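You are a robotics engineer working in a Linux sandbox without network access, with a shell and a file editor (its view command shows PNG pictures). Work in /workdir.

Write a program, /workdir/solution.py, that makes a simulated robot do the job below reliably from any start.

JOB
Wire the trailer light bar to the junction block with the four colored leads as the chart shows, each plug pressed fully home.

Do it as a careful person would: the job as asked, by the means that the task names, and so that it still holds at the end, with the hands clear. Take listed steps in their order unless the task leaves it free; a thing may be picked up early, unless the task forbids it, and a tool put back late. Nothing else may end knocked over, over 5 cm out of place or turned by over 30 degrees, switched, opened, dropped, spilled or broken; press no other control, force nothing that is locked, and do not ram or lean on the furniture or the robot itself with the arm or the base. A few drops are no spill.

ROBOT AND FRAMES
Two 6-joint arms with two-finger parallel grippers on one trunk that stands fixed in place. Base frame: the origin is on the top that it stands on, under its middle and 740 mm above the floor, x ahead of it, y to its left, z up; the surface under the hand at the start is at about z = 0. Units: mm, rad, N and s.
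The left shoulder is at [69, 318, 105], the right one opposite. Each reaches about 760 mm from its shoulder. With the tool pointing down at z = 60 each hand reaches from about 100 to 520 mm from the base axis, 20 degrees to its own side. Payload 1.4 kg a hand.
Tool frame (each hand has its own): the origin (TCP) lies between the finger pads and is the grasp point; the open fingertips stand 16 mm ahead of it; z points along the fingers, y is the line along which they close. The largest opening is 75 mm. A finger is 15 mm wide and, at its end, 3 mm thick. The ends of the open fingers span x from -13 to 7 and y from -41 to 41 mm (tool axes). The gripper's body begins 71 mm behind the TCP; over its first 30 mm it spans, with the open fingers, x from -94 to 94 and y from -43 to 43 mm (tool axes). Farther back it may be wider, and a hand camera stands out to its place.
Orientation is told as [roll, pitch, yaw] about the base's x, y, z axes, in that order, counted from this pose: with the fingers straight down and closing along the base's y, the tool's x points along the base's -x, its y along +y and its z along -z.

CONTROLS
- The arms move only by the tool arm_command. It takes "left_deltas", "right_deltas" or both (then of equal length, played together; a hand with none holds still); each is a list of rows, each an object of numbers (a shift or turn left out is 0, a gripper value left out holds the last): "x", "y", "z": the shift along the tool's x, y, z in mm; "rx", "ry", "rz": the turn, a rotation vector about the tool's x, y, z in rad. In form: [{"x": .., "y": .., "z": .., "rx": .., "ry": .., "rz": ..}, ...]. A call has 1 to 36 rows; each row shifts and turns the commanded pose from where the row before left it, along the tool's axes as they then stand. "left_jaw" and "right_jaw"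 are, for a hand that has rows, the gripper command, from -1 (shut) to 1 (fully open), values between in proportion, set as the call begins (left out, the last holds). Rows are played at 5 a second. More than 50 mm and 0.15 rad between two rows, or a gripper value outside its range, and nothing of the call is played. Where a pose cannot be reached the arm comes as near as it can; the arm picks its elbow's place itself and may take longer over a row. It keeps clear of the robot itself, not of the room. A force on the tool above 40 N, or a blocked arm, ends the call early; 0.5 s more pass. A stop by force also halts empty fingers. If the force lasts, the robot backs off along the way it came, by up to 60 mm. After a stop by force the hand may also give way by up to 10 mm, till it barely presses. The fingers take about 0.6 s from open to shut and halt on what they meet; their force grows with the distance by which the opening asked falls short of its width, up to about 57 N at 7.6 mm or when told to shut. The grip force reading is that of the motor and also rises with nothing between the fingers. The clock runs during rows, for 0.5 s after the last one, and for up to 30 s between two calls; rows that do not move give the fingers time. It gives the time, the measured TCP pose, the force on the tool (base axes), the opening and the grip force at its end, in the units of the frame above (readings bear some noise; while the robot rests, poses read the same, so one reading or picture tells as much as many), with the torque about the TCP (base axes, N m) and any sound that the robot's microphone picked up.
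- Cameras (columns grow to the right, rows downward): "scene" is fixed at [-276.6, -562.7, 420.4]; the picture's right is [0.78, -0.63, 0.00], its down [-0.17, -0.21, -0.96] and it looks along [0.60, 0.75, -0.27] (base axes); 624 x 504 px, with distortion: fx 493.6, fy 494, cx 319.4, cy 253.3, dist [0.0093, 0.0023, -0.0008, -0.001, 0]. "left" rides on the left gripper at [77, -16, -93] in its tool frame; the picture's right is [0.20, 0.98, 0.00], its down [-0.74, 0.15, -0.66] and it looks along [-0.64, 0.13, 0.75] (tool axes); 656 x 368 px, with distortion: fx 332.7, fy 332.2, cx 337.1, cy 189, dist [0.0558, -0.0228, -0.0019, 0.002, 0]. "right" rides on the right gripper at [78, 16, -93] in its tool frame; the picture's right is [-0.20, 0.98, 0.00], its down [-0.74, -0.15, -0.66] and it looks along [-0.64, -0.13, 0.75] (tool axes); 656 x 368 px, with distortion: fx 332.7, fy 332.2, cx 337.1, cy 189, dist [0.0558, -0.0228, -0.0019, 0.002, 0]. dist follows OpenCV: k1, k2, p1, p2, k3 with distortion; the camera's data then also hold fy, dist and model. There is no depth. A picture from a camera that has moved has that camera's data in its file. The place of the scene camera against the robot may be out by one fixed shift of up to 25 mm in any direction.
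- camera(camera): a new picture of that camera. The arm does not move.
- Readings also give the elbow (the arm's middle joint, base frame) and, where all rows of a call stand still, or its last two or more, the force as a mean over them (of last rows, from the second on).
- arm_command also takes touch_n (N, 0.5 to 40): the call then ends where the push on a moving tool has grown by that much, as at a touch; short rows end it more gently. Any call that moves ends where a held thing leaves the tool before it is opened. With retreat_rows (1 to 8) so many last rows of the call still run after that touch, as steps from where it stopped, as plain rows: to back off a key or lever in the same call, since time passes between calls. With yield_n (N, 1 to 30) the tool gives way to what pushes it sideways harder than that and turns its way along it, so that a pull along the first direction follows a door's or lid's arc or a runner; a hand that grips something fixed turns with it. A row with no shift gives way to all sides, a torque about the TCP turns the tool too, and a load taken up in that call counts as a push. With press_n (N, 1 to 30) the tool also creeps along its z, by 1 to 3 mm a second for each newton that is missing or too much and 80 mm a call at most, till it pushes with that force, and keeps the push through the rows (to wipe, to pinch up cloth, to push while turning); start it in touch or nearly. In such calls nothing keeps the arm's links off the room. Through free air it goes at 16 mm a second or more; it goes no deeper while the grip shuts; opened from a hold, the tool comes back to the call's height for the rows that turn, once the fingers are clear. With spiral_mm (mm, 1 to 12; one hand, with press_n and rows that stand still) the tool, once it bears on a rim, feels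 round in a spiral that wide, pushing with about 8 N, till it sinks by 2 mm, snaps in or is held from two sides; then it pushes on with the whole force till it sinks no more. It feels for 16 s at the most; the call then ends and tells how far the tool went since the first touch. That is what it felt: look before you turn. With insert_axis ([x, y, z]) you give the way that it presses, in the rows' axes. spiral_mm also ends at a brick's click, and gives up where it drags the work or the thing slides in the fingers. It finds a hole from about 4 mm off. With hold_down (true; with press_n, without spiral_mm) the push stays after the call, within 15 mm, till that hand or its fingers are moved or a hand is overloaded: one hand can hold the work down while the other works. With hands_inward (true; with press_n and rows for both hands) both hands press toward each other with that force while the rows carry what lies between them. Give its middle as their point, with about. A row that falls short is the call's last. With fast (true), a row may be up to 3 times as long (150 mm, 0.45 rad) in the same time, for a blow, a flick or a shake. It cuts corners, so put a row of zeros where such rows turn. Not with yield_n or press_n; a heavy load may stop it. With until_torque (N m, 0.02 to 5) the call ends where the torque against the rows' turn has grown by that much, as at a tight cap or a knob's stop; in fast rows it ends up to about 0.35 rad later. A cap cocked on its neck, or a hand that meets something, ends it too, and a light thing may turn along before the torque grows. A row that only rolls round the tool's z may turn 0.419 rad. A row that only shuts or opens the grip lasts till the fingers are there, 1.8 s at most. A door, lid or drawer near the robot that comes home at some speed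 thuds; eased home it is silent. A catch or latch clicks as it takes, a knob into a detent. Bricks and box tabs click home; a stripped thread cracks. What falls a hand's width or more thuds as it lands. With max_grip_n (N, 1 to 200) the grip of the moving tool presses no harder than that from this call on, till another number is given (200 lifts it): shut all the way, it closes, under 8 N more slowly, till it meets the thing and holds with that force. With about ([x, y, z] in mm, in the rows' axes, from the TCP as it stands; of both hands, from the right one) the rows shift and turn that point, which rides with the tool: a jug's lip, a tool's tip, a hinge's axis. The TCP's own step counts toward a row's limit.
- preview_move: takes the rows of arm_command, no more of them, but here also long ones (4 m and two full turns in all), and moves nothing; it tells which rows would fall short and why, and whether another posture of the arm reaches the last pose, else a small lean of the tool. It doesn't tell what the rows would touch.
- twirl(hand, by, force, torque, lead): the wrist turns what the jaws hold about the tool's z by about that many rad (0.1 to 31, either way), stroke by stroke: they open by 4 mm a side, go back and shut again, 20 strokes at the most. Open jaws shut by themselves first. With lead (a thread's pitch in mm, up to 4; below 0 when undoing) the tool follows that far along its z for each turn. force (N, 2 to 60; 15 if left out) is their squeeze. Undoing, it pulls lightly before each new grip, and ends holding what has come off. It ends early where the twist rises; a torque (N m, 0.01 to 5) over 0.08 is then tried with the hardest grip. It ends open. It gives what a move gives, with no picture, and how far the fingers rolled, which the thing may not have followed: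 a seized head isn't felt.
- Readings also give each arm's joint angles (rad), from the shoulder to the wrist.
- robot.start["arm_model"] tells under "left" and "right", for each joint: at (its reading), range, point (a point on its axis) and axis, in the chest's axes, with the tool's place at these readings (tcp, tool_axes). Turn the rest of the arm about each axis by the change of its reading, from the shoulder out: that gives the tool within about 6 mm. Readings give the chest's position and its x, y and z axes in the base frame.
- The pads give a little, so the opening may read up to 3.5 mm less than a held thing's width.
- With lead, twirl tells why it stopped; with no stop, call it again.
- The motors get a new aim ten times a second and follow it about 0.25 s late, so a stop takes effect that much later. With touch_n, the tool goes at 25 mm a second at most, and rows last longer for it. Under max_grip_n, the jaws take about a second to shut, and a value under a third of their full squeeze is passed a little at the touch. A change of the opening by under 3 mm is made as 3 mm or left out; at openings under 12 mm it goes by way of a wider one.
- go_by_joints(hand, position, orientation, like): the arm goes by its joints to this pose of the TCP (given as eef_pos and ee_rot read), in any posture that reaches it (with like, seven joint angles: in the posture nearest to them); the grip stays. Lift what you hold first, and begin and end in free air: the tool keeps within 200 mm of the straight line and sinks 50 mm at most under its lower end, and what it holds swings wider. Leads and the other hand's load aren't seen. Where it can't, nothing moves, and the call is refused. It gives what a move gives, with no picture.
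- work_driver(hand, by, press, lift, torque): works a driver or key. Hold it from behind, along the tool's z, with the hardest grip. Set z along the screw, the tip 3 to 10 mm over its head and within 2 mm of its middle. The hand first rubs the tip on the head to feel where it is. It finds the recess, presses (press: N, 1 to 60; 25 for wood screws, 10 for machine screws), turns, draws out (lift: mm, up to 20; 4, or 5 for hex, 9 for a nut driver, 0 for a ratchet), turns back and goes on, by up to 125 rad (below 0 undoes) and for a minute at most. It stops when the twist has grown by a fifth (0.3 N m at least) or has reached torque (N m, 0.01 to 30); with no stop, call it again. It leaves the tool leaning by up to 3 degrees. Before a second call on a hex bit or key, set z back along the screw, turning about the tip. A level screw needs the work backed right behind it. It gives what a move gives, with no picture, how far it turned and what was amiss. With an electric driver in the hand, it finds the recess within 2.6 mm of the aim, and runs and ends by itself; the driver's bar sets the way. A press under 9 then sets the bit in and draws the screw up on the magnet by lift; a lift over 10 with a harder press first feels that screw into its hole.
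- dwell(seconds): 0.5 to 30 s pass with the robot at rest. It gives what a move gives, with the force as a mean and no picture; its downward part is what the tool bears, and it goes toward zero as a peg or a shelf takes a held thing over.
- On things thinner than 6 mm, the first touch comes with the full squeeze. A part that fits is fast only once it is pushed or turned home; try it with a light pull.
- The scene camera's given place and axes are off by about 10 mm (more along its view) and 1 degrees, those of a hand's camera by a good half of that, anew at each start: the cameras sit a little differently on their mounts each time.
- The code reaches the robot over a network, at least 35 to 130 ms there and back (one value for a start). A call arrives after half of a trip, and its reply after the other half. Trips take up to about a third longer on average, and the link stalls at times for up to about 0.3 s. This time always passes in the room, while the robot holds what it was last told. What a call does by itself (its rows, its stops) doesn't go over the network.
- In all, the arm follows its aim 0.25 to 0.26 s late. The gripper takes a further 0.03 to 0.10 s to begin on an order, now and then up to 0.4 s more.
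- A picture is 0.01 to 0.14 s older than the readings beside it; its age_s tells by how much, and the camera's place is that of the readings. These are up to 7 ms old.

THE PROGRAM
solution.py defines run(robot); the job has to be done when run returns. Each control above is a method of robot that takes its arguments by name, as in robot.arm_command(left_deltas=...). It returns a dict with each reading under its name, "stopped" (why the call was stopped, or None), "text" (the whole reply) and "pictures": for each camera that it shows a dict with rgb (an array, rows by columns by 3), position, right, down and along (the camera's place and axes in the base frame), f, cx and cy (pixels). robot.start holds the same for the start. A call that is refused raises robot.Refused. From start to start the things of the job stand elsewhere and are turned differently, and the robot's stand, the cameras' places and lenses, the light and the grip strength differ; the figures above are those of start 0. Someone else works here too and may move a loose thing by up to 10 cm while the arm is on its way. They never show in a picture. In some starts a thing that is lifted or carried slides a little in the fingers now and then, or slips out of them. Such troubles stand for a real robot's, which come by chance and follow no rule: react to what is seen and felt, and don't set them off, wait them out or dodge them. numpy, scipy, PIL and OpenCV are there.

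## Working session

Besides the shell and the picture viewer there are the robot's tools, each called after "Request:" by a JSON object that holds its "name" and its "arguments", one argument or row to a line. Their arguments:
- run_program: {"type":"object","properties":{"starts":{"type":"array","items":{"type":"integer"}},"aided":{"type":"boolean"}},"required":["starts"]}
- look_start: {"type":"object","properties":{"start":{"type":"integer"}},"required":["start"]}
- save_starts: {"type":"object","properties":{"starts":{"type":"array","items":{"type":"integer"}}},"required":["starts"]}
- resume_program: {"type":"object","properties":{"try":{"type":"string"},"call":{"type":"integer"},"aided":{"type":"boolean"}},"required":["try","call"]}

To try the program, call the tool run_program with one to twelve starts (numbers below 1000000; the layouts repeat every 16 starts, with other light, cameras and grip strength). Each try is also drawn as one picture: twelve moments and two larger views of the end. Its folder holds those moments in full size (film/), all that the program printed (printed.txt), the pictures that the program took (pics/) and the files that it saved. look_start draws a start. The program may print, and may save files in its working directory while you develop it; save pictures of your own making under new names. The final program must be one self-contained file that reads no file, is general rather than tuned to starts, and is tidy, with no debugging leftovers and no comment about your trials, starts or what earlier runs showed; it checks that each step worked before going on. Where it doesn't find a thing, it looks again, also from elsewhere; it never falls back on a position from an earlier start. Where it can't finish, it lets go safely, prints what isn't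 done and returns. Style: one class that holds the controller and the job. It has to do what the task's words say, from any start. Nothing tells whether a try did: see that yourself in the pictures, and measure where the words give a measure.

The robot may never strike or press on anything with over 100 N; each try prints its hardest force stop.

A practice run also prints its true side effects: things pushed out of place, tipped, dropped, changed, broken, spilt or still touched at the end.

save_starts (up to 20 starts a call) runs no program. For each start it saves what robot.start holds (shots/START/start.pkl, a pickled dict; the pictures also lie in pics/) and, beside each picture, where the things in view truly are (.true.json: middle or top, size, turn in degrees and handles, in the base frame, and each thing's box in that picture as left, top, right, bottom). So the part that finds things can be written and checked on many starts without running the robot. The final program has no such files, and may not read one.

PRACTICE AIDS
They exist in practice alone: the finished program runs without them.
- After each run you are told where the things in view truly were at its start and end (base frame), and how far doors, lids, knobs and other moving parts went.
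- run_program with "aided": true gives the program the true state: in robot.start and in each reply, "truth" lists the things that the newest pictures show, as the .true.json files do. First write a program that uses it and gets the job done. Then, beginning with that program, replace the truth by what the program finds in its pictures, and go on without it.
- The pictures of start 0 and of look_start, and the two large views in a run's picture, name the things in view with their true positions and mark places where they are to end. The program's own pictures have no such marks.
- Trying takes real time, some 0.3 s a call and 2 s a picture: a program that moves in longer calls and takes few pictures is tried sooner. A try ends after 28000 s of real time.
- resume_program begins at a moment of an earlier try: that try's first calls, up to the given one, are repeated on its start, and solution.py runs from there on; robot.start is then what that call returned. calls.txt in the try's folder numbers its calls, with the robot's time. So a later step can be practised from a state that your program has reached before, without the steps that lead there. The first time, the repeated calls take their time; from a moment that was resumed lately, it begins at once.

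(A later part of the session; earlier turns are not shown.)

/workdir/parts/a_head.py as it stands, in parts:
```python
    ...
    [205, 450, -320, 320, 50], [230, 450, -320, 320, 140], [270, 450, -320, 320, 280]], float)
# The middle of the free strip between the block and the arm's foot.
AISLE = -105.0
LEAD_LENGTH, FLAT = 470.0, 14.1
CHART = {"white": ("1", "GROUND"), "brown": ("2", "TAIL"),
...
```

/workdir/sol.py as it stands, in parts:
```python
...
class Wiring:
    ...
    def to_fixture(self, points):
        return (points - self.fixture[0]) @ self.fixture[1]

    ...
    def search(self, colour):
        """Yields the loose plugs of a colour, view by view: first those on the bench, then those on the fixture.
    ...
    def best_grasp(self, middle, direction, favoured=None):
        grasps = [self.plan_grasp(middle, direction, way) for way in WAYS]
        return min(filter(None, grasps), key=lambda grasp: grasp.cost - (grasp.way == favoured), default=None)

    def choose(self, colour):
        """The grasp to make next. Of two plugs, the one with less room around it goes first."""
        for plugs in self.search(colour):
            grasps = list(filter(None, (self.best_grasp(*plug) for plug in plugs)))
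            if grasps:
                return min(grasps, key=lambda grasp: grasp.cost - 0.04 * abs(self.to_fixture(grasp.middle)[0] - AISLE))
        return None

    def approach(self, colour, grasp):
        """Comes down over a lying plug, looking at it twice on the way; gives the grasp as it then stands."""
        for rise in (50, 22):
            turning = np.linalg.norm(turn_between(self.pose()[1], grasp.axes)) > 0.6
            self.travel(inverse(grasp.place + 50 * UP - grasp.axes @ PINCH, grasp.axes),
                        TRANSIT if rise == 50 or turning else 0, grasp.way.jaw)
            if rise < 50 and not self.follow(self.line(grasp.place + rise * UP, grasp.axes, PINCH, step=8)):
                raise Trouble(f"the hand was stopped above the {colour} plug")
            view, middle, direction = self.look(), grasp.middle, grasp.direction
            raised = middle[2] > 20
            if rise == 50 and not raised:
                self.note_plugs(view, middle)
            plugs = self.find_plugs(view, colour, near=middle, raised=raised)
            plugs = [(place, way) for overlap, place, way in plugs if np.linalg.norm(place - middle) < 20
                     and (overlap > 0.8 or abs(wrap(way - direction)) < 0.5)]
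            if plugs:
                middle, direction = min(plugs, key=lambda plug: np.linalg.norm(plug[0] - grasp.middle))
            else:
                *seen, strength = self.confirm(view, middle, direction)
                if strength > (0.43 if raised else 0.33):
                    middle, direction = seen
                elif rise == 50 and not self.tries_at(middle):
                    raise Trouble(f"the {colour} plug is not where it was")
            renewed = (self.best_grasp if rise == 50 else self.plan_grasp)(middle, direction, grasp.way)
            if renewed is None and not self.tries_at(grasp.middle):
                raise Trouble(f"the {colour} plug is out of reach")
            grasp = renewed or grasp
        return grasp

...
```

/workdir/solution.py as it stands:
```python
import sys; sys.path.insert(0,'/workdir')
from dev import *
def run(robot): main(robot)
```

```bash
cd /workdir; python - <<'E'
p='parts/e_job.py'; s=open(p).read()
old=s[s.index('    def choose(self, colour):'):s.index('    def approach(')]
new='''    def choose(self, colour):
        """The grasp to make next. Of two plugs, the one nearer the middle of the free strip is left for later."""
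        def rank(grasp):
            u, v = self.to_fixture(grasp.middle)[:2]
            return grasp.cost - 0.04 * abs(u - np.interp(v, *AISLE))

        for plugs in self.search(colour):
            grasps = list(filter(None, (self.best_grasp(*plug) for plug in plugs)))
            if grasps:
                return min(grasps, key=rank)
        return None

'''
s=s.replace(old,new); open(p,'w').write(s)
p='parts/a_head.py'; s=open(p).read()
old='''# The middle of the free strip between the block and the arm's foot.
AISLE = -105.0
'''
assert old in s
s=s.replace(old,'''# The middle line of the free strip between the block and the robot: y and x of its two ends.
AISLE = ((-100, 100), (-135, -105))
''')
open(p,'w').write(s)
E
sh build.sh && cp sol.py solution.py; diff tmp/sol_056.py solution.py; awk 'length>120' solution.py; python -c "import solution"; cp solution.py tmp/sol_060.py; cp -r parts tmp/parts_060
```

```text
51a52,53
> # The middle line of the free strip between the block and the robot: y and x of its two ends.
> AISLE = ((-100, 100), (-135, -105))
728a731,737
>     def crossing_mask(self, view, colour):
>         """The pixels of other leads, which may lie across a plug of that colour."""
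>         others = np.max([self.likeness(view, other) for other in CHART if other != colour], 0) > 0.6
>         labels = cv2.connectedComponents(cv2.erode(others.astype(np.uint8), np.ones((3, 3))))[1]
>         strands = (labels > 0) & (np.bincount(labels.ravel())[labels] > 250)
>         return cv2.dilate(strands.astype(np.uint8), np.ones((5, 5)))
> 
810a820
>         covered = hidden if raised else hidden | self.crossing_mask(view, colour)
813c823
<             fit, overlap = self.fit_plug(like, hidden, camera,
---
>             fit, overlap = self.fit_plug(like, covered, camera,
816c826,829
<             return overlap, middle + fit[:3], direction + fit[3]
---
>             middle, direction = middle + fit[:3], direction + fit[3]
>             ends = self.to_fixture(middle + np.outer([-14, 14], heading(direction)))
>             gap = min(box_distance(ends, [u0, v0, -50], [u1, v1, top]).min() for u0, u1, v0, v1, top in SOLIDS)
>             return overlap * (1 - 0.5 * ramp(gap, -2, -10)), middle, direction
1077c1090,1094
<         """The grasp to make next. Of two plugs, the one farther out goes first, as it would be pushed farther still."""
---
>         """The grasp to make next. Of two plugs, the one nearer the middle of the free strip is left for later."""
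>         def rank(grasp):
>             u, v = self.to_fixture(grasp.middle)[:2]
>             return grasp.cost - 0.04 * abs(u - np.interp(v, *AISLE))
> 
1081c1098
<                 return min(grasps, key=lambda grasp: grasp.cost - 0.04 * abs(self.to_fixture(grasp.middle)[0] + 20))
---
>                 return min(grasps, key=rank)
1419c1436
<             for _ in range(3):
---
>             for _ in range(4):
```

Request:
{"name": "run_program", "arguments": {
  "starts": [4005,41608,432009,4492,46414,480001,4962,51204,528011,5453,56007,576015],
  "aided": false
}}

```text
start 4005: the program ran to its end; ended at 585 s after 359 calls; force stops 1, the hardest at 40 N; side effects: none; picture: runs/060_start4005/film.png
truly, at the start (base frame, mm): white lamp lead middle [120.0, 7.0, 3.0]; white bullet plug middle [116.0, 139.0, 7.0], turned 154.0 degrees; white bullet plug middle [157.0, 134.0, 7.0], turned 24.0 degrees; brown lamp lead middle [96.0, 572.0, 3.0]; brown bullet plug middle [99.0, 439.0, 7.0], turned 161.0 degrees; brown bullet plug middle [141.0, 447.0, 7.0], turned 53.0 degrees; yellow lamp lead middle [300.0, 553.0, 3.0]; yellow bullet plug middle [276.0, 423.0, 7.0], turned 125.0 degrees; yellow bullet plug middle [318.0, 422.0, 7.0], turned 152.0 degrees; green lamp lead middle [265.0, -27.0, 3.0]; green bullet plug middle [284.0, 104.0, 7.0], turned 144.0 degrees; green bullet plug middle [324.0, 91.0, 7.0], turned 13.0 degrees; light bar chart middle [583.0, 257.0, 133.0], turned -94.0 degrees
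truly, at the end (base frame, mm): white lamp lead middle [352.0, 204.0, 88.0]; white bullet plug middle [258.0, 339.0, 54.0], turned -30.0 degrees; white bullet plug middle [416.0, 220.0, 54.0], turned -55.0 degrees; brown lamp lead middle [367.0, 349.0, 69.0]; brown bullet plug middle [258.0, 293.0, 54.0], turned -130.0 degrees; brown bullet plug middle [416.0, 320.0, 54.0], turned -35.0 degrees; yellow lamp lead middle [306.0, 385.0, 66.0]; yellow bullet plug middle [258.0, 247.0, 54.0], turned -145.0 degrees; yellow bullet plug middle [416.0, 420.0, 54.0], turned -109.0 degrees; green lamp lead middle [345.0, 105.0, 75.0]; green bullet plug middle [258.0, 201.0, 54.0], turned -65.0 degrees; green bullet plug middle [416.0, 120.0, 54.0], turned -70.0 degrees

start 41608: the program ran to its end; ended at 585 s after 354 calls; force stops 0; side effects: none; picture: runs/060_start41608/film.png
truly, at the start (base frame, mm): white lamp lead middle [188.0, 39.0, 4.0]; white bullet plug middle [115.0, 152.0, 7.0], turned 55.0 degrees; white bullet plug middle [155.0, 165.0, 7.0], turned 42.0 degrees; brown lamp lead middle [226.0, 568.0, 3.0]; brown bullet plug middle [211.0, 436.0, 7.0], turned 27.0 degrees; yellow lamp lead middle [321.0, 575.0, 3.0]; yellow bullet plug middle [268.0, 461.0, 7.0], turned 53.0 degrees; yellow bullet plug middle [305.0, 440.0, 7.0], turned 96.0 degrees; green lamp lead middle [255.0, 24.0, 3.0]; green bullet plug middle [292.0, 152.0, 7.0], turned 40.0 degrees; green bullet plug middle [329.0, 134.0, 7.0], turned 144.0 degrees
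truly, at the end (base frame, mm): white lamp lead middle [320.0, 210.0, 102.0]; white bullet plug middle [258.0, 339.0, 54.0], turned -30.0 degrees; white bullet plug middle [416.0, 220.0, 54.0], turned -55.0 degrees; brown lamp lead middle [371.0, 366.0, 80.0]; brown bullet plug middle [416.0, 320.0, 54.0], turned -126.0 degrees; brown bullet plug middle [258.0, 293.0, 54.0], turned -135.0 degrees; yellow lamp lead middle [298.0, 383.0, 66.0]; yellow bullet plug middle [258.0, 247.0, 54.0], turned -135.0 degrees; yellow bullet plug middle [416.0, 420.0, 54.0], turned -109.0 degrees; green lamp lead middle [322.0, 85.0, 76.0]; green bullet plug middle [258.0, 201.0, 54.0], turned -65.0 degrees; green bullet plug middle [416.0, 120.0, 54.0], turned -66.0 degrees

start 432009: the program ran to its end; ended at 862 s after 459 calls; force stops 1, the hardest at 40 N; side effects: none; picture: runs/060_start432009/film.png
truly, at the start (base frame, mm): white lamp lead middle [168.0, -25.0, 5.0]; white bullet plug middle [95.0, 92.0, 7.0], turned -163.0 degrees; white bullet plug middle [134.0, 95.0, 7.0], turned -137.0 degrees; brown lamp lead middle [224.0, 547.0, 3.0]; brown bullet plug middle [186.0, 417.0, 7.0], turned 73.0 degrees; brown bullet plug middle [214.0, 420.0, 7.0], turned -138.0 degrees; yellow lamp lead middle [271.0, 528.0, 3.0]; yellow bullet plug middle [290.0, 391.0, 7.0], turned -173.0 degrees; yellow bullet plug middle [327.0, 416.0, 7.0], turned -169.0 degrees; green lamp lead middle [193.0, -48.0, 3.0]; light bar chart middle [586.0, 347.0, 133.0], turned -92.0 degrees
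truly, at the end (base frame, mm): white lamp lead middle [351.0, 158.0, 92.0]; white bullet plug middle [416.0, 170.0, 54.0], turned -56.0 degrees; white bullet plug middle [258.0, 289.0, 54.0], turned -140.0 degrees; brown lamp lead middle [353.0, 322.0, 74.0]; brown bullet plug middle [416.0, 270.0, 54.0], turned -125.0 degrees; brown bullet plug middle [258.0, 243.0, 54.0], turned -170.0 degrees; yellow lamp lead middle [313.0, 332.0, 58.0]; yellow bullet plug middle [258.0, 197.0, 54.0], turned -144.0 degrees; yellow bullet plug middle [416.0, 370.0, 54.0], turned -109.0 degrees; green lamp lead middle [318.0, 66.0, 55.0]; green bullet plug middle [258.0, 151.0, 54.0], turned -12.0 degrees; green bullet plug middle [416.0, 70.0, 54.0], turned -77.0 degrees
the yellow plug does not sit well in the fingers
the white plug is out of reach
the white plug was missed
the hand did not get down to the white plug

start 4492: the program ran to its end; ended at 923 s after 496 calls; force stops 0; side effects: none; picture: runs/060_start4492/film.png
truly, at the start (base frame, mm): white lamp lead middle [188.0, 25.0, 3.0]; white bullet plug middle [125.0, 141.0, 7.0], turned -179.0 degrees; white bullet plug middle [165.0, 155.0, 7.0], turned 50.0 degrees; brown lamp lead middle [207.0, 509.0, 3.0]; brown bullet plug middle [136.0, 397.0, 7.0], turned 127.0 degrees; brown bullet plug middle [174.0, 380.0, 7.0], turned 19.0 degrees; yellow lamp lead middle [293.0, 541.0, 3.0]; yellow bullet plug middle [275.0, 410.0, 7.0], turned 128.0 degrees; yellow bullet plug middle [317.0, 411.0, 7.0], turned 155.0 degrees; green lamp lead middle [304.0, -65.0, 3.0]; green bullet plug middle [285.0, 64.0, 7.0], turned 115.0 degrees; green bullet plug middle [327.0, 68.0, 7.0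], turned 73.0 degrees
truly, at the end (base frame, mm): white lamp lead middle [353.0, 208.0, 85.0]; white bullet plug middle [416.0, 220.0, 54.0], turned -51.0 degrees; white bullet plug middle [258.0, 339.0, 54.0], turned 150.0 degrees; brown lamp lead middle [378.0, 295.0, 64.0]; brown bullet plug middle [258.0, 293.0, 54.0], turned -135.0 degrees; brown bullet plug middle [416.0, 320.0, 54.0], turned -41.0 degrees; yellow lamp lead middle [306.0, 384.0, 62.0]; yellow bullet plug middle [258.0, 247.0, 54.0], turned -149.0 degrees; yellow bullet plug middle [416.0, 420.0, 54.0], turned -109.0 degrees; green lamp lead middle [331.0, 135.0, 65.0]; green bullet plug middle [416.0, 120.0, 54.0], turned -66.0 degrees; green bullet plug middle [258.0, 201.0, 54.0], turned -70.0 degrees
the green plug was missed
the green plug was missed
the plug slipped out on the way
the hand did not get down to the white plug
the white plug was missed
the white plug is not where it was

start 46414: the program ran to its end; ended at 635 s after 376 calls; force stops 0; side effects: none; picture: runs/060_start46414/film.png
truly, at the start (base frame, mm): white lamp lead middle [131.0, -27.0, 3.0]; white bullet plug middle [128.0, 105.0, 7.0], turned 154.0 degrees; white bullet plug middle [170.0, 100.0, 7.0], turned 23.0 degrees; brown lamp lead middle [80.0, 524.0, 3.0]; yellow lamp lead middle [255.0, 521.0, 3.0]; yellow bullet plug middle [259.0, 389.0, 7.0], turned 138.0 degrees; yellow bullet plug middle [301.0, 397.0, 7.0], turned 165.0 degrees; green lamp lead middle [298.0, -58.0, 3.0]; green bullet plug middle [230.0, 56.0, 7.0], turned -176.0 degrees; green bullet plug middle [269.0, 71.0, 7.0], turned 53.0 degrees; light bar chart middle [592.0, 188.0, 133.0], turned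 -91.0 degrees
truly, at the end (base frame, mm): white lamp lead middle [351.0, 154.0, 92.0]; white bullet plug middle [258.0, 289.0, 54.0], turned -44.0 degrees; white bullet plug middle [416.0, 170.0, 54.0], turned -54.0 degrees; brown lamp lead middle [390.0, 297.0, 83.0]; brown bullet plug middle [416.0, 270.0, 54.0], turned -125.0 degrees; brown bullet plug middle [258.0, 243.0, 54.0], turned -134.0 degrees; yellow lamp lead middle [306.0, 336.0, 65.0]; yellow bullet plug middle [258.0, 197.0, 54.0], turned -139.0 degrees; yellow bullet plug middle [416.0, 370.0, 54.0], turned -104.0 degrees; green lamp lead middle [346.0, 51.0, 80.0]; green bullet plug middle [258.0, 151.0, 54.0], turned -65.0 degrees; green bullet plug middle [416.0, 70.0, 54.0], turned -70.0 degrees
the white plug is not where it was

start 480001: the program ran to its end; ended at 623 s after 371 calls; force stops 1, the hardest at 40 N; side effects: none; picture: runs/060_start480001/film.png
truly, at the start (base frame, mm): white lamp lead middle [191.0, -41.0, 4.0]; white bullet plug middle [145.0, 84.0, 7.0], turned 14.0 degrees; white bullet plug middle [187.0, 91.0, 7.0], turned 18.0 degrees; brown lamp lead middle [132.0, 559.0, 3.0]; brown bullet plug middle [186.0, 438.0, 7.0], turned -176.0 degrees; brown bullet plug middle [221.0, 461.0, 7.0], turned 75.0 degrees; yellow lamp lead middle [287.0, 560.0, 3.0]; yellow bullet plug middle [264.0, 429.0, 7.0], turned 126.0 degrees; yellow bullet plug middle [306.0, 429.0, 7.0], turned 152.0 degrees; green lamp lead middle [258.0, -29.0, 3.0]; green bullet plug middle [270.0, 103.0, 7.0], turned 140.0 degrees; green bullet plug middle [311.0, 92.0, 7.0], turned -7.0 degrees
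truly, at the end (base frame, mm): white lamp lead middle [321.0, 210.0, 103.0]; white bullet plug middle [258.0, 339.0, 54.0], turned -30.0 degrees; white bullet plug middle [416.0, 220.0, 54.0], turned -55.0 degrees; brown lamp lead middle [349.0, 366.0, 63.0]; brown bullet plug middle [416.0, 320.0, 54.0], turned -125.0 degrees; brown bullet plug middle [258.0, 293.0, 54.0], turned -134.0 degrees; yellow lamp lead middle [311.0, 384.0, 58.0]; yellow bullet plug middle [258.0, 247.0, 54.0], turned -139.0 degrees; yellow bullet plug middle [416.0, 420.0, 54.0], turned -109.0 degrees; green lamp lead middle [321.0, 81.0, 86.0]; green bullet plug middle [258.0, 201.0, 54.0], turned -65.0 degrees; green bullet plug middle [416.0, 120.0, 54.0], turned -70.0 degrees
the white plug is not where it was

start 4962: the program ran to its end; ended at 652 s after 379 calls; force stops 0; side effects: none; picture: runs/060_start4962/film.png
truly, at the start (base frame, mm): white lamp lead middle [119.0, -33.0, 3.0]; white bullet plug middle [174.0, 88.0, 7.0], turned 128.0 degrees; white bullet plug middle [209.0, 65.0, 7.0], turned -3.0 degrees; brown lamp lead middle [144.0, 520.0, 3.0]; brown bullet plug middle [172.0, 390.0, 7.0], turned 172.0 degrees; brown bullet plug middle [211.0, 406.0, 7.0], turned 63.0 degrees; yellow lamp lead middle [307.0, 572.0, 3.0]; yellow bullet plug middle [275.0, 446.0, 7.0], turned 90.0 degrees; yellow bullet plug middle [316.0, 438.0, 7.0], turned 94.0 degrees; green lamp lead middle [305.0, -40.0, 3.0]; green bullet plug middle [261.0, 85.0, 7.0], turned 172.0 degrees; green bullet plug middle [302.0, 93.0, 7.0], turned 42.0 degrees
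truly, at the end (base frame, mm): white lamp lead middle [329.0, 219.0, 62.0]; white bullet plug middle [258.0, 339.0, 54.0], turned -20.0 degrees; white bullet plug middle [416.0, 220.0, 54.0], turned -56.0 degrees; brown lamp lead middle [391.0, 348.0, 80.0]; brown bullet plug middle [416.0, 320.0, 54.0], turned -125.0 degrees; brown bullet plug middle [258.0, 293.0, 54.0], turned -135.0 degrees; yellow lamp lead middle [305.0, 386.0, 61.0]; yellow bullet plug middle [258.0, 247.0, 54.0], turned -135.0 degrees; yellow bullet plug middle [416.0, 420.0, 54.0], turned -104.0 degrees; green lamp lead middle [322.0, 83.0, 78.0]; green bullet plug middle [258.0, 201.0, 54.0], turned -65.0 degrees; green bullet plug middle [416.0, 120.0, 54.0], turned -71.0 degrees
the yellow plug does not sit well in the fingers
the hand did not get down to the white plug

start 51204: the program ran to its end; ended at 682 s after 400 calls; force stops 0; side effects: none; picture: runs/060_start51204/film.png
truly, at the start (base frame, mm): white lamp lead middle [166.0, 38.0, 3.0]; white bullet plug middle [141.0, 168.0, 7.0], turned 164.0 degrees; white bullet plug middle [183.0, 169.0, 7.0], turned 33.0 degrees; brown lamp lead middle [249.0, 545.0, 3.0]; brown bullet plug middle [173.0, 441.0, 7.0], turned 173.0 degrees; brown bullet plug middle [207.0, 416.0, 7.0], turned 135.0 degrees; yellow lamp lead middle [309.0, 556.0, 4.0]; yellow bullet plug middle [292.0, 423.0, 7.0], turned -1.0 degrees; yellow bullet plug middle [335.0, 427.0, 7.0], turned 5.0 degrees; green lamp lead middle [313.0, -14.0, 3.0]; green bullet plug middle [290.0, 113.0, 7.0], turned 121.0 degrees; green bullet plug middle [332.0, 119.0, 7.0], turned 70.0 degrees
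truly, at the end (base frame, mm): white lamp lead middle [319.0, 214.0, 118.0]; white bullet plug middle [258.0, 339.0, 54.0], turned -30.0 degrees; white bullet plug middle [416.0, 220.0, 54.0], turned -55.0 degrees; brown lamp lead middle [352.0, 376.0, 83.0]; brown bullet plug middle [416.0, 319.0, 55.0], turned -129.0 degrees; brown bullet plug middle [258.0, 293.0, 54.0], turned -134.0 degrees; yellow lamp lead middle [309.0, 370.0, 94.0]; yellow bullet plug middle [416.0, 420.0, 54.0], turned -107.0 degrees; yellow bullet plug middle [258.0, 247.0, 54.0], turned -49.0 degrees; green lamp lead middle [350.0, 130.0, 140.0]; green bullet plug middle [416.0, 120.0, 54.0], turned -65.0 degrees; green bullet plug middle [258.0, 201.0, 54.0], turned -160.0 degrees

start 528011: the program ran to its end; ended at 661 s after 379 calls; force stops 0; side effects: none; picture: runs/060_start528011/film.png
truly, at the start (base frame, mm): white lamp lead middle [133.0, -25.0, 3.0]; white bullet plug middle [142.0, 107.0, 7.0], turned 149.0 degrees; white bullet plug middle [183.0, 98.0, 7.0], turned 18.0 degrees; brown lamp lead middle [167.0, 485.0, 3.0]; brown bullet plug middle [158.0, 352.0, 7.0], turned 40.0 degrees; yellow lamp lead middle [245.0, 547.0, 3.0]; yellow bullet plug middle [298.0, 426.0, 7.0], turned -168.0 degrees; green lamp lead middle [311.0, -58.0, 3.0]; green bullet plug middle [295.0, 58.0, 7.0], turned 173.0 degrees; green bullet plug middle [333.0, 75.0, 7.0], turned 31.0 degrees
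truly, at the end (base frame, mm): white lamp lead middle [323.0, 209.0, 96.0]; white bullet plug middle [258.0, 339.0, 54.0], turned -30.0 degrees; white bullet plug middle [416.0, 220.0, 54.0], turned -56.0 degrees; brown lamp lead middle [361.0, 351.0, 72.0]; brown bullet plug middle [258.0, 293.0, 54.0], turned -130.0 degrees; brown bullet plug middle [416.0, 320.0, 55.0], turned -30.0 degrees; yellow lamp lead middle [308.0, 385.0, 62.0]; yellow bullet plug middle [258.0, 247.0, 54.0], turned -140.0 degrees; yellow bullet plug middle [416.0, 420.0, 54.0], turned -109.0 degrees; green lamp lead middle [330.0, 116.0, 57.0]; green bullet plug middle [416.0, 120.0, 54.0], turned -70.0 degrees; green bullet plug middle [258.0, 201.0, 54.0], turned 94.0 degrees

start 5453: the program ran to its end; ended at 606 s after 370 calls; force stops 2, the hardest at 40 N; side effects: none; picture: runs/060_start5453/film.png
truly, at the start (base frame, mm): white lamp lead middle [150.0, -72.0, 3.0]; white bullet plug middle [182.0, 56.0, 7.0], turned 139.0 degrees; white bullet plug middle [221.0, 40.0, 7.0], turned 8.0 degrees; brown lamp lead middle [161.0, 597.0, 3.0]; brown bullet plug middle [169.0, 465.0, 7.0], turned 163.0 degrees; brown bullet plug middle [210.0, 474.0, 7.0], turned 55.0 degrees; yellow lamp lead middle [308.0, 584.0, 3.0]; yellow bullet plug middle [290.0, 458.0, 7.0], turned 85.0 degrees; yellow bullet plug middle [332.0, 451.0, 7.0], turned 130.0 degrees; green lamp lead middle [321.0, -13.0, 3.0]; green bullet plug middle [336.0, 122.0, 7.0], turned 59.0 degrees
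truly, at the end (base frame, mm): white lamp lead middle [355.0, 207.0, 102.0]; white bullet plug middle [258.0, 339.0, 54.0], turned -30.0 degrees; white bullet plug middle [416.0, 220.0, 54.0], turned -50.0 degrees; brown lamp lead middle [391.0, 346.0, 83.0]; brown bullet plug middle [416.0, 320.0, 54.0], turned -125.0 degrees; brown bullet plug middle [258.0, 293.0, 54.0], turned -130.0 degrees; yellow lamp lead middle [305.0, 385.0, 61.0]; yellow bullet plug middle [258.0, 247.0, 54.0], turned -139.0 degrees; yellow bullet plug middle [416.0, 420.0, 55.0], turned -109.0 degrees; green lamp lead middle [352.0, 168.0, 120.0]; green bullet plug middle [416.0, 120.0, 54.0], turned -70.0 degrees; green bullet plug middle [258.0, 201.0, 54.0], turned -155.0 degrees

start 56007: the program ran to its end; ended at 754 s after 422 calls; force stops 0; side effects: none; picture: runs/060_start56007/film.png
truly, at the start (base frame, mm): white lamp lead middle [171.0, -7.0, 3.0]; brown lamp lead middle [144.0, 557.0, 3.0]; brown bullet plug middle [110.0, 429.0, 7.0], turned 145.0 degrees; brown bullet plug middle [152.0, 425.0, 7.0], turned 37.0 degrees; yellow lamp lead middle [210.0, 555.0, 3.0]; yellow bullet plug middle [196.0, 424.0, 7.0], turned 130.0 degrees; yellow bullet plug middle [238.0, 426.0, 7.0], turned 156.0 degrees; green lamp lead middle [312.0, -43.0, 3.0]; green bullet plug middle [277.0, 82.0, 7.0], turned 123.0 degrees; green bullet plug middle [318.0, 92.0, 7.0], turned 81.0 degrees
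truly, at the end (base frame, mm): white lamp lead middle [319.0, 210.0, 103.0]; white bullet plug middle [258.0, 339.0, 54.0], turned -30.0 degrees; white bullet plug middle [416.0, 220.0, 54.0], turned -55.0 degrees; brown lamp lead middle [370.0, 319.0, 65.0]; brown bullet plug middle [258.0, 293.0, 54.0], turned -135.0 degrees; brown bullet plug middle [416.0, 320.0, 54.0], turned -124.0 degrees; yellow lamp lead middle [314.0, 384.0, 59.0]; yellow bullet plug middle [258.0, 247.0, 54.0], turned -145.0 degrees; yellow bullet plug middle [416.0, 420.0, 54.0], turned -109.0 degrees; green lamp lead middle [316.0, 83.0, 80.0]; green bullet plug middle [258.0, 201.0, 54.0], turned -65.0 degrees; green bullet plug middle [416.0, 120.0, 54.0], turned -71.0 degrees
the yellow plug is not where it was
the brown plug slipped out

start 576015: the program ran to its end; ended at 743 s after 426 calls; force stops 0; side effects: none; picture: runs/060_start576015/film.png
truly, at the start (base frame, mm): white lamp lead middle [174.0, 0.0, 3.0]; white bullet plug middle [86.0, 99.0, 7.0], turned -165.0 degrees; white bullet plug middle [121.0, 122.0, 7.0], turned 64.0 degrees; brown lamp lead middle [116.0, 546.0, 3.0]; brown bullet plug middle [65.0, 424.0, 7.0], turned 137.0 degrees; brown bullet plug middle [106.0, 414.0, 7.0], turned 29.0 degrees; yellow lamp lead middle [330.0, 602.0, 3.0]; yellow bullet plug middle [252.0, 495.0, 7.0], turned 100.0 degrees; yellow bullet plug middle [289.0, 476.0, 7.0], turned 127.0 degrees; green lamp lead middle [301.0, -68.0, 3.0]; green bullet plug middle [337.0, 59.0, 7.0], turned 24.0 degrees
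truly, at the end (base frame, mm): white lamp lead middle [333.0, 211.0, 95.0]; white bullet plug middle [416.0, 220.0, 54.0], turned -51.0 degrees; white bullet plug middle [258.0, 339.0, 54.0], turned 145.0 degrees; brown lamp lead middle [371.0, 346.0, 75.0]; brown bullet plug middle [258.0, 293.0, 54.0], turned -134.0 degrees; brown bullet plug middle [416.0, 320.0, 54.0], turned -35.0 degrees; yellow lamp lead middle [313.0, 385.0, 62.0]; yellow bullet plug middle [258.0, 247.0, 54.0], turned -145.0 degrees; yellow bullet plug middle [416.0, 420.0, 54.0], turned -109.0 degrees; green lamp lead middle [314.0, 150.0, 96.0]; green bullet plug middle [416.0, 120.0, 54.0], turned -67.0 degrees; green bullet plug middle [258.0, 201.0, 54.0], turned -155.0 degrees
the yellow plug does not sit well in the fingers
```

```bash
cd /workdir; ls; cmp solution.py sol.py && cmp solution.py tmp/sol_060.py && echo same; wc -l solution.py; ls runs | tail -15
```

```text
__pycache__
ba0.py
ba1.py
bench.sh
build.sh
chk.py
dev.py
exp.py
last.sh
lay.py
lib.py
mont.py
parts
pics
pv.py
runs
sc.py
sc2.py
seg.sh
shots
sm.py
sm.sh
sol.py
solution.py
start0
stub.py
t1.py
t10.py
t11.py
t12.py
t13.py
t14.py
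t15.py
t17.py
t18.py
t19.py
t2.py
t20.py
t21.py
t22.py
t23.py
t24.py
t25.py
t26.py
t27.py
t28.py
t29.py
t3.py
t30.py
t31.py
t32.py
t33.py
t34.py
t35.py
t36.py
t37.py
t38.py
t39.py
t4.py
t40.py
t5.py
t6.py
t7.py
t8.py
t9.py
th.py
tl.sh
tmp
un.py
vis.py
vw.py
x1.py
x10.py
x11.py
x2.py
x3.py
x4.py
x5.py
x6.py
x7.py
x8.py
x9.py
same
1450 solution.py
059_start92
059_start94
059_start95
060_start4005
060_start41608
060_start432009
060_start4492
060_start46414
060_start480001
060_start4962
060_start51204
060_start528011
060_start5453
060_start56007
060_start576015
```

View /workdir/runs/060_start4492/film.png

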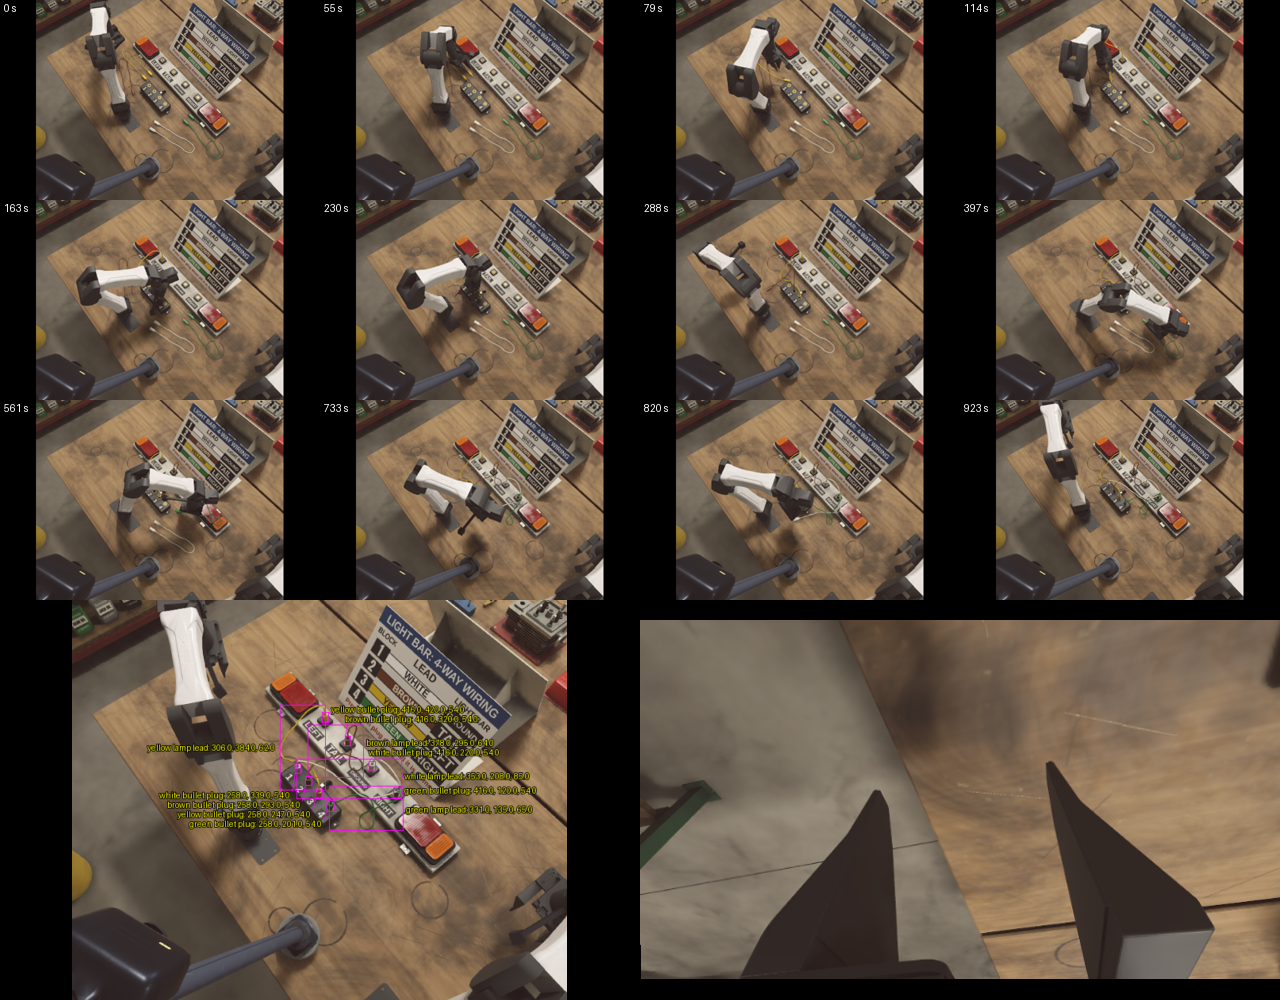

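Request:
{"name": "run_program", "arguments": {
  "starts": [6400,65603,672006,6890],
  "aided": false
}}

```text
start 6400: the program ran to its end; ended at 594 s after 367 calls; force stops 0; side effects: none; picture: runs/061_start6400/film.png
truly, at the start (base frame, mm): white lamp lead middle [232.0, 11.0, 3.0]; white bullet plug middle [145.0, 112.0, 7.0], turned -167.0 degrees; white bullet plug middle [181.0, 134.0, 7.0], turned 55.0 degrees; brown lamp lead middle [98.0, 521.0, 3.0]; brown bullet plug middle [123.0, 390.0, 7.0], turned 171.0 degrees; brown bullet plug middle [162.0, 405.0, 7.0], turned 62.0 degrees; yellow lamp lead middle [272.0, 593.0, 3.0]; yellow bullet plug middle [257.0, 461.0, 7.0], turned 129.0 degrees; yellow bullet plug middle [298.0, 463.0, 7.0], turned 156.0 degrees; green lamp lead middle [304.0, 3.0, 6.0]; green bullet plug middle [256.0, 124.0, 7.0], turned -158.0 degrees; green bullet plug middle [297.0, 134.0, 7.0], turned 143.0 degrees
truly, at the end (base frame, mm): white lamp lead middle [332.0, 227.0, 66.0]; white bullet plug middle [258.0, 339.0, 54.0], turned 60.0 degrees; white bullet plug middle [416.0, 220.0, 54.0], turned -50.0 degrees; brown lamp lead middle [391.0, 346.0, 83.0]; brown bullet plug middle [416.0, 320.0, 54.0], turned -129.0 degrees; brown bullet plug middle [258.0, 293.0, 54.0], turned -134.0 degrees; yellow lamp lead middle [308.0, 386.0, 65.0]; yellow bullet plug middle [258.0, 247.0, 54.0], turned -144.0 degrees; yellow bullet plug middle [416.0, 420.0, 54.0], turned -113.0 degrees; green lamp lead middle [333.0, 95.0, 61.0]; green bullet plug middle [416.0, 120.0, 54.0], turned -65.0 degrees; green bullet plug middle [258.0, 201.0, 54.0], turned -154.0 degrees
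the brown plug does not sit well in the fingers

start 65603: the program ran to its end; ended at 609 s after 366 calls; force stops 0; side effects: none; picture: runs/061_start65603/film.png
truly, at the start (base frame, mm): white lamp lead middle [221.0, -33.0, 3.0]; white bullet plug middle [147.0, 77.0, 7.0], turned 98.0 degrees; white bullet plug middle [184.0, 94.0, 7.0], turned -19.0 degrees; brown lamp lead middle [198.0, 581.0, 3.0]; brown bullet plug middle [125.0, 471.0, 7.0], turned 127.0 degrees; brown bullet plug middle [163.0, 453.0, 7.0], turned 18.0 degrees; yellow lamp lead middle [300.0, 572.0, 3.0]; yellow bullet plug middle [263.0, 445.0, 7.0], turned 120.0 degrees; yellow bullet plug middle [305.0, 439.0, 7.0], turned 146.0 degrees; green lamp lead middle [306.0, -49.0, 15.0]; green bullet plug middle [286.0, 78.0, 7.0], turned -170.0 degrees; green bullet plug middle [314.0, 82.0, 7.0], turned 178.0 degrees; light bar chart middle [583.0, 305.0, 133.0], turned -96.0 degrees
truly, at the end (base frame, mm): white lamp lead middle [351.0, 204.0, 92.0]; white bullet plug middle [258.0, 339.0, 54.0], turned -30.0 degrees; white bullet plug middle [416.0, 220.0, 54.0], turned -50.0 degrees; brown lamp lead middle [369.0, 349.0, 74.0]; brown bullet plug middle [258.0, 293.0, 54.0], turned -135.0 degrees; brown bullet plug middle [416.0, 320.0, 54.0], turned -35.0 degrees; yellow lamp lead middle [306.0, 384.0, 61.0]; yellow bullet plug middle [258.0, 247.0, 54.0], turned -145.0 degrees; yellow bullet plug middle [416.0, 420.0, 54.0], turned -109.0 degrees; green lamp lead middle [340.0, 102.0, 77.0]; green bullet plug middle [258.0, 201.0, 55.0], turned -70.0 degrees; green bullet plug middle [416.0, 120.0, 54.0], turned -156.0 degrees

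start 672006: the program ran to its end; ended at 604 s after 350 calls; force stops 0; side effects: none; picture: runs/061_start672006/film.png
truly, at the start (base frame, mm): white lamp lead middle [257.0, -48.0, 3.0]; white bullet plug middle [180.0, 57.0, 7.0], turned -149.0 degrees; white bullet plug middle [218.0, 80.0, 7.0], turned -174.0 degrees; brown lamp lead middle [176.0, 601.0, 3.0]; brown bullet plug middle [173.0, 468.0, 7.0], turned 159.0 degrees; brown bullet plug middle [214.0, 474.0, 7.0], turned 50.0 degrees; yellow lamp lead middle [303.0, 593.0, 3.0]; yellow bullet plug middle [267.0, 465.0, 7.0], turned 120.0 degrees; yellow bullet plug middle [309.0, 460.0, 7.0], turned 147.0 degrees; green lamp lead middle [259.0, -77.0, 4.0]; green bullet plug middle [252.0, 56.0, 7.0], turned -95.0 degrees; green bullet plug middle [296.0, 51.0, 7.0], turned -129.0 degrees
truly, at the end (base frame, mm): white lamp lead middle [322.0, 226.0, 96.0]; white bullet plug middle [258.0, 339.0, 54.0], turned 149.0 degrees; white bullet plug middle [416.0, 220.0, 54.0], turned -140.0 degrees; brown lamp lead middle [361.0, 371.0, 79.0]; brown bullet plug middle [416.0, 320.0, 54.0], turned -130.0 degrees; brown bullet plug middle [258.0, 293.0, 54.0], turned -135.0 degrees; yellow lamp lead middle [310.0, 386.0, 64.0]; yellow bullet plug middle [258.0, 247.0, 54.0], turned -144.0 degrees; yellow bullet plug middle [416.0, 420.0, 54.0], turned -113.0 degrees; green lamp lead middle [335.0, 168.0, 98.0]; green bullet plug middle [258.0, 201.0, 54.0], turned 85.0 degrees; green bullet plug middle [416.0, 120.0, 54.0], turned -65.0 degrees

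start 6890: the program ran to its end; ended at 590 s after 375 calls; force stops 0; side effects: none; picture: runs/061_start6890/film.png
truly, at the start (base frame, mm): white lamp lead middle [71.0, -76.0, 3.0]; white bullet plug middle [136.0, 40.0, 7.0], turned 123.0 degrees; white bullet plug middle [169.0, 13.0, 7.0], turned -8.0 degrees; brown lamp lead middle [196.0, 535.0, 3.0]; brown bullet plug middle [151.0, 410.0, 7.0], turned 140.0 degrees; brown bullet plug middle [192.0, 402.0, 7.0], turned 32.0 degrees; yellow lamp lead middle [325.0, 502.0, 3.0]; yellow bullet plug middle [297.0, 393.0, 7.0], turned -15.0 degrees; yellow bullet plug middle [331.0, 369.0, 7.0], turned 120.0 degrees; green lamp lead middle [311.0, -78.0, 3.0]; green bullet plug middle [326.0, 54.0, 7.0], turned 34.0 degrees; light bar chart middle [554.0, 221.0, 133.0], turned -89.0 degrees
truly, at the end (base frame, mm): white lamp lead middle [320.0, 159.0, 101.0]; white bullet plug middle [258.0, 289.0, 54.0], turned -35.0 degrees; white bullet plug middle [416.0, 170.0, 54.0], turned -56.0 degrees; brown lamp lead middle [341.0, 322.0, 58.0]; brown bullet plug middle [416.0, 270.0, 54.0], turned -120.0 degrees; brown bullet plug middle [258.0, 243.0, 54.0], turned -135.0 degrees; yellow lamp lead middle [328.0, 312.0, 58.0]; yellow bullet plug middle [416.0, 370.0, 54.0], turned -110.0 degrees; yellow bullet plug middle [258.0, 197.0, 54.0], turned -140.0 degrees; green lamp lead middle [322.0, 32.0, 81.0]; green bullet plug middle [258.0, 151.0, 54.0], turned -65.0 degrees; green bullet plug middle [416.0, 70.0, 54.0], turned -66.0 degrees
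the yellow plug was missed
```

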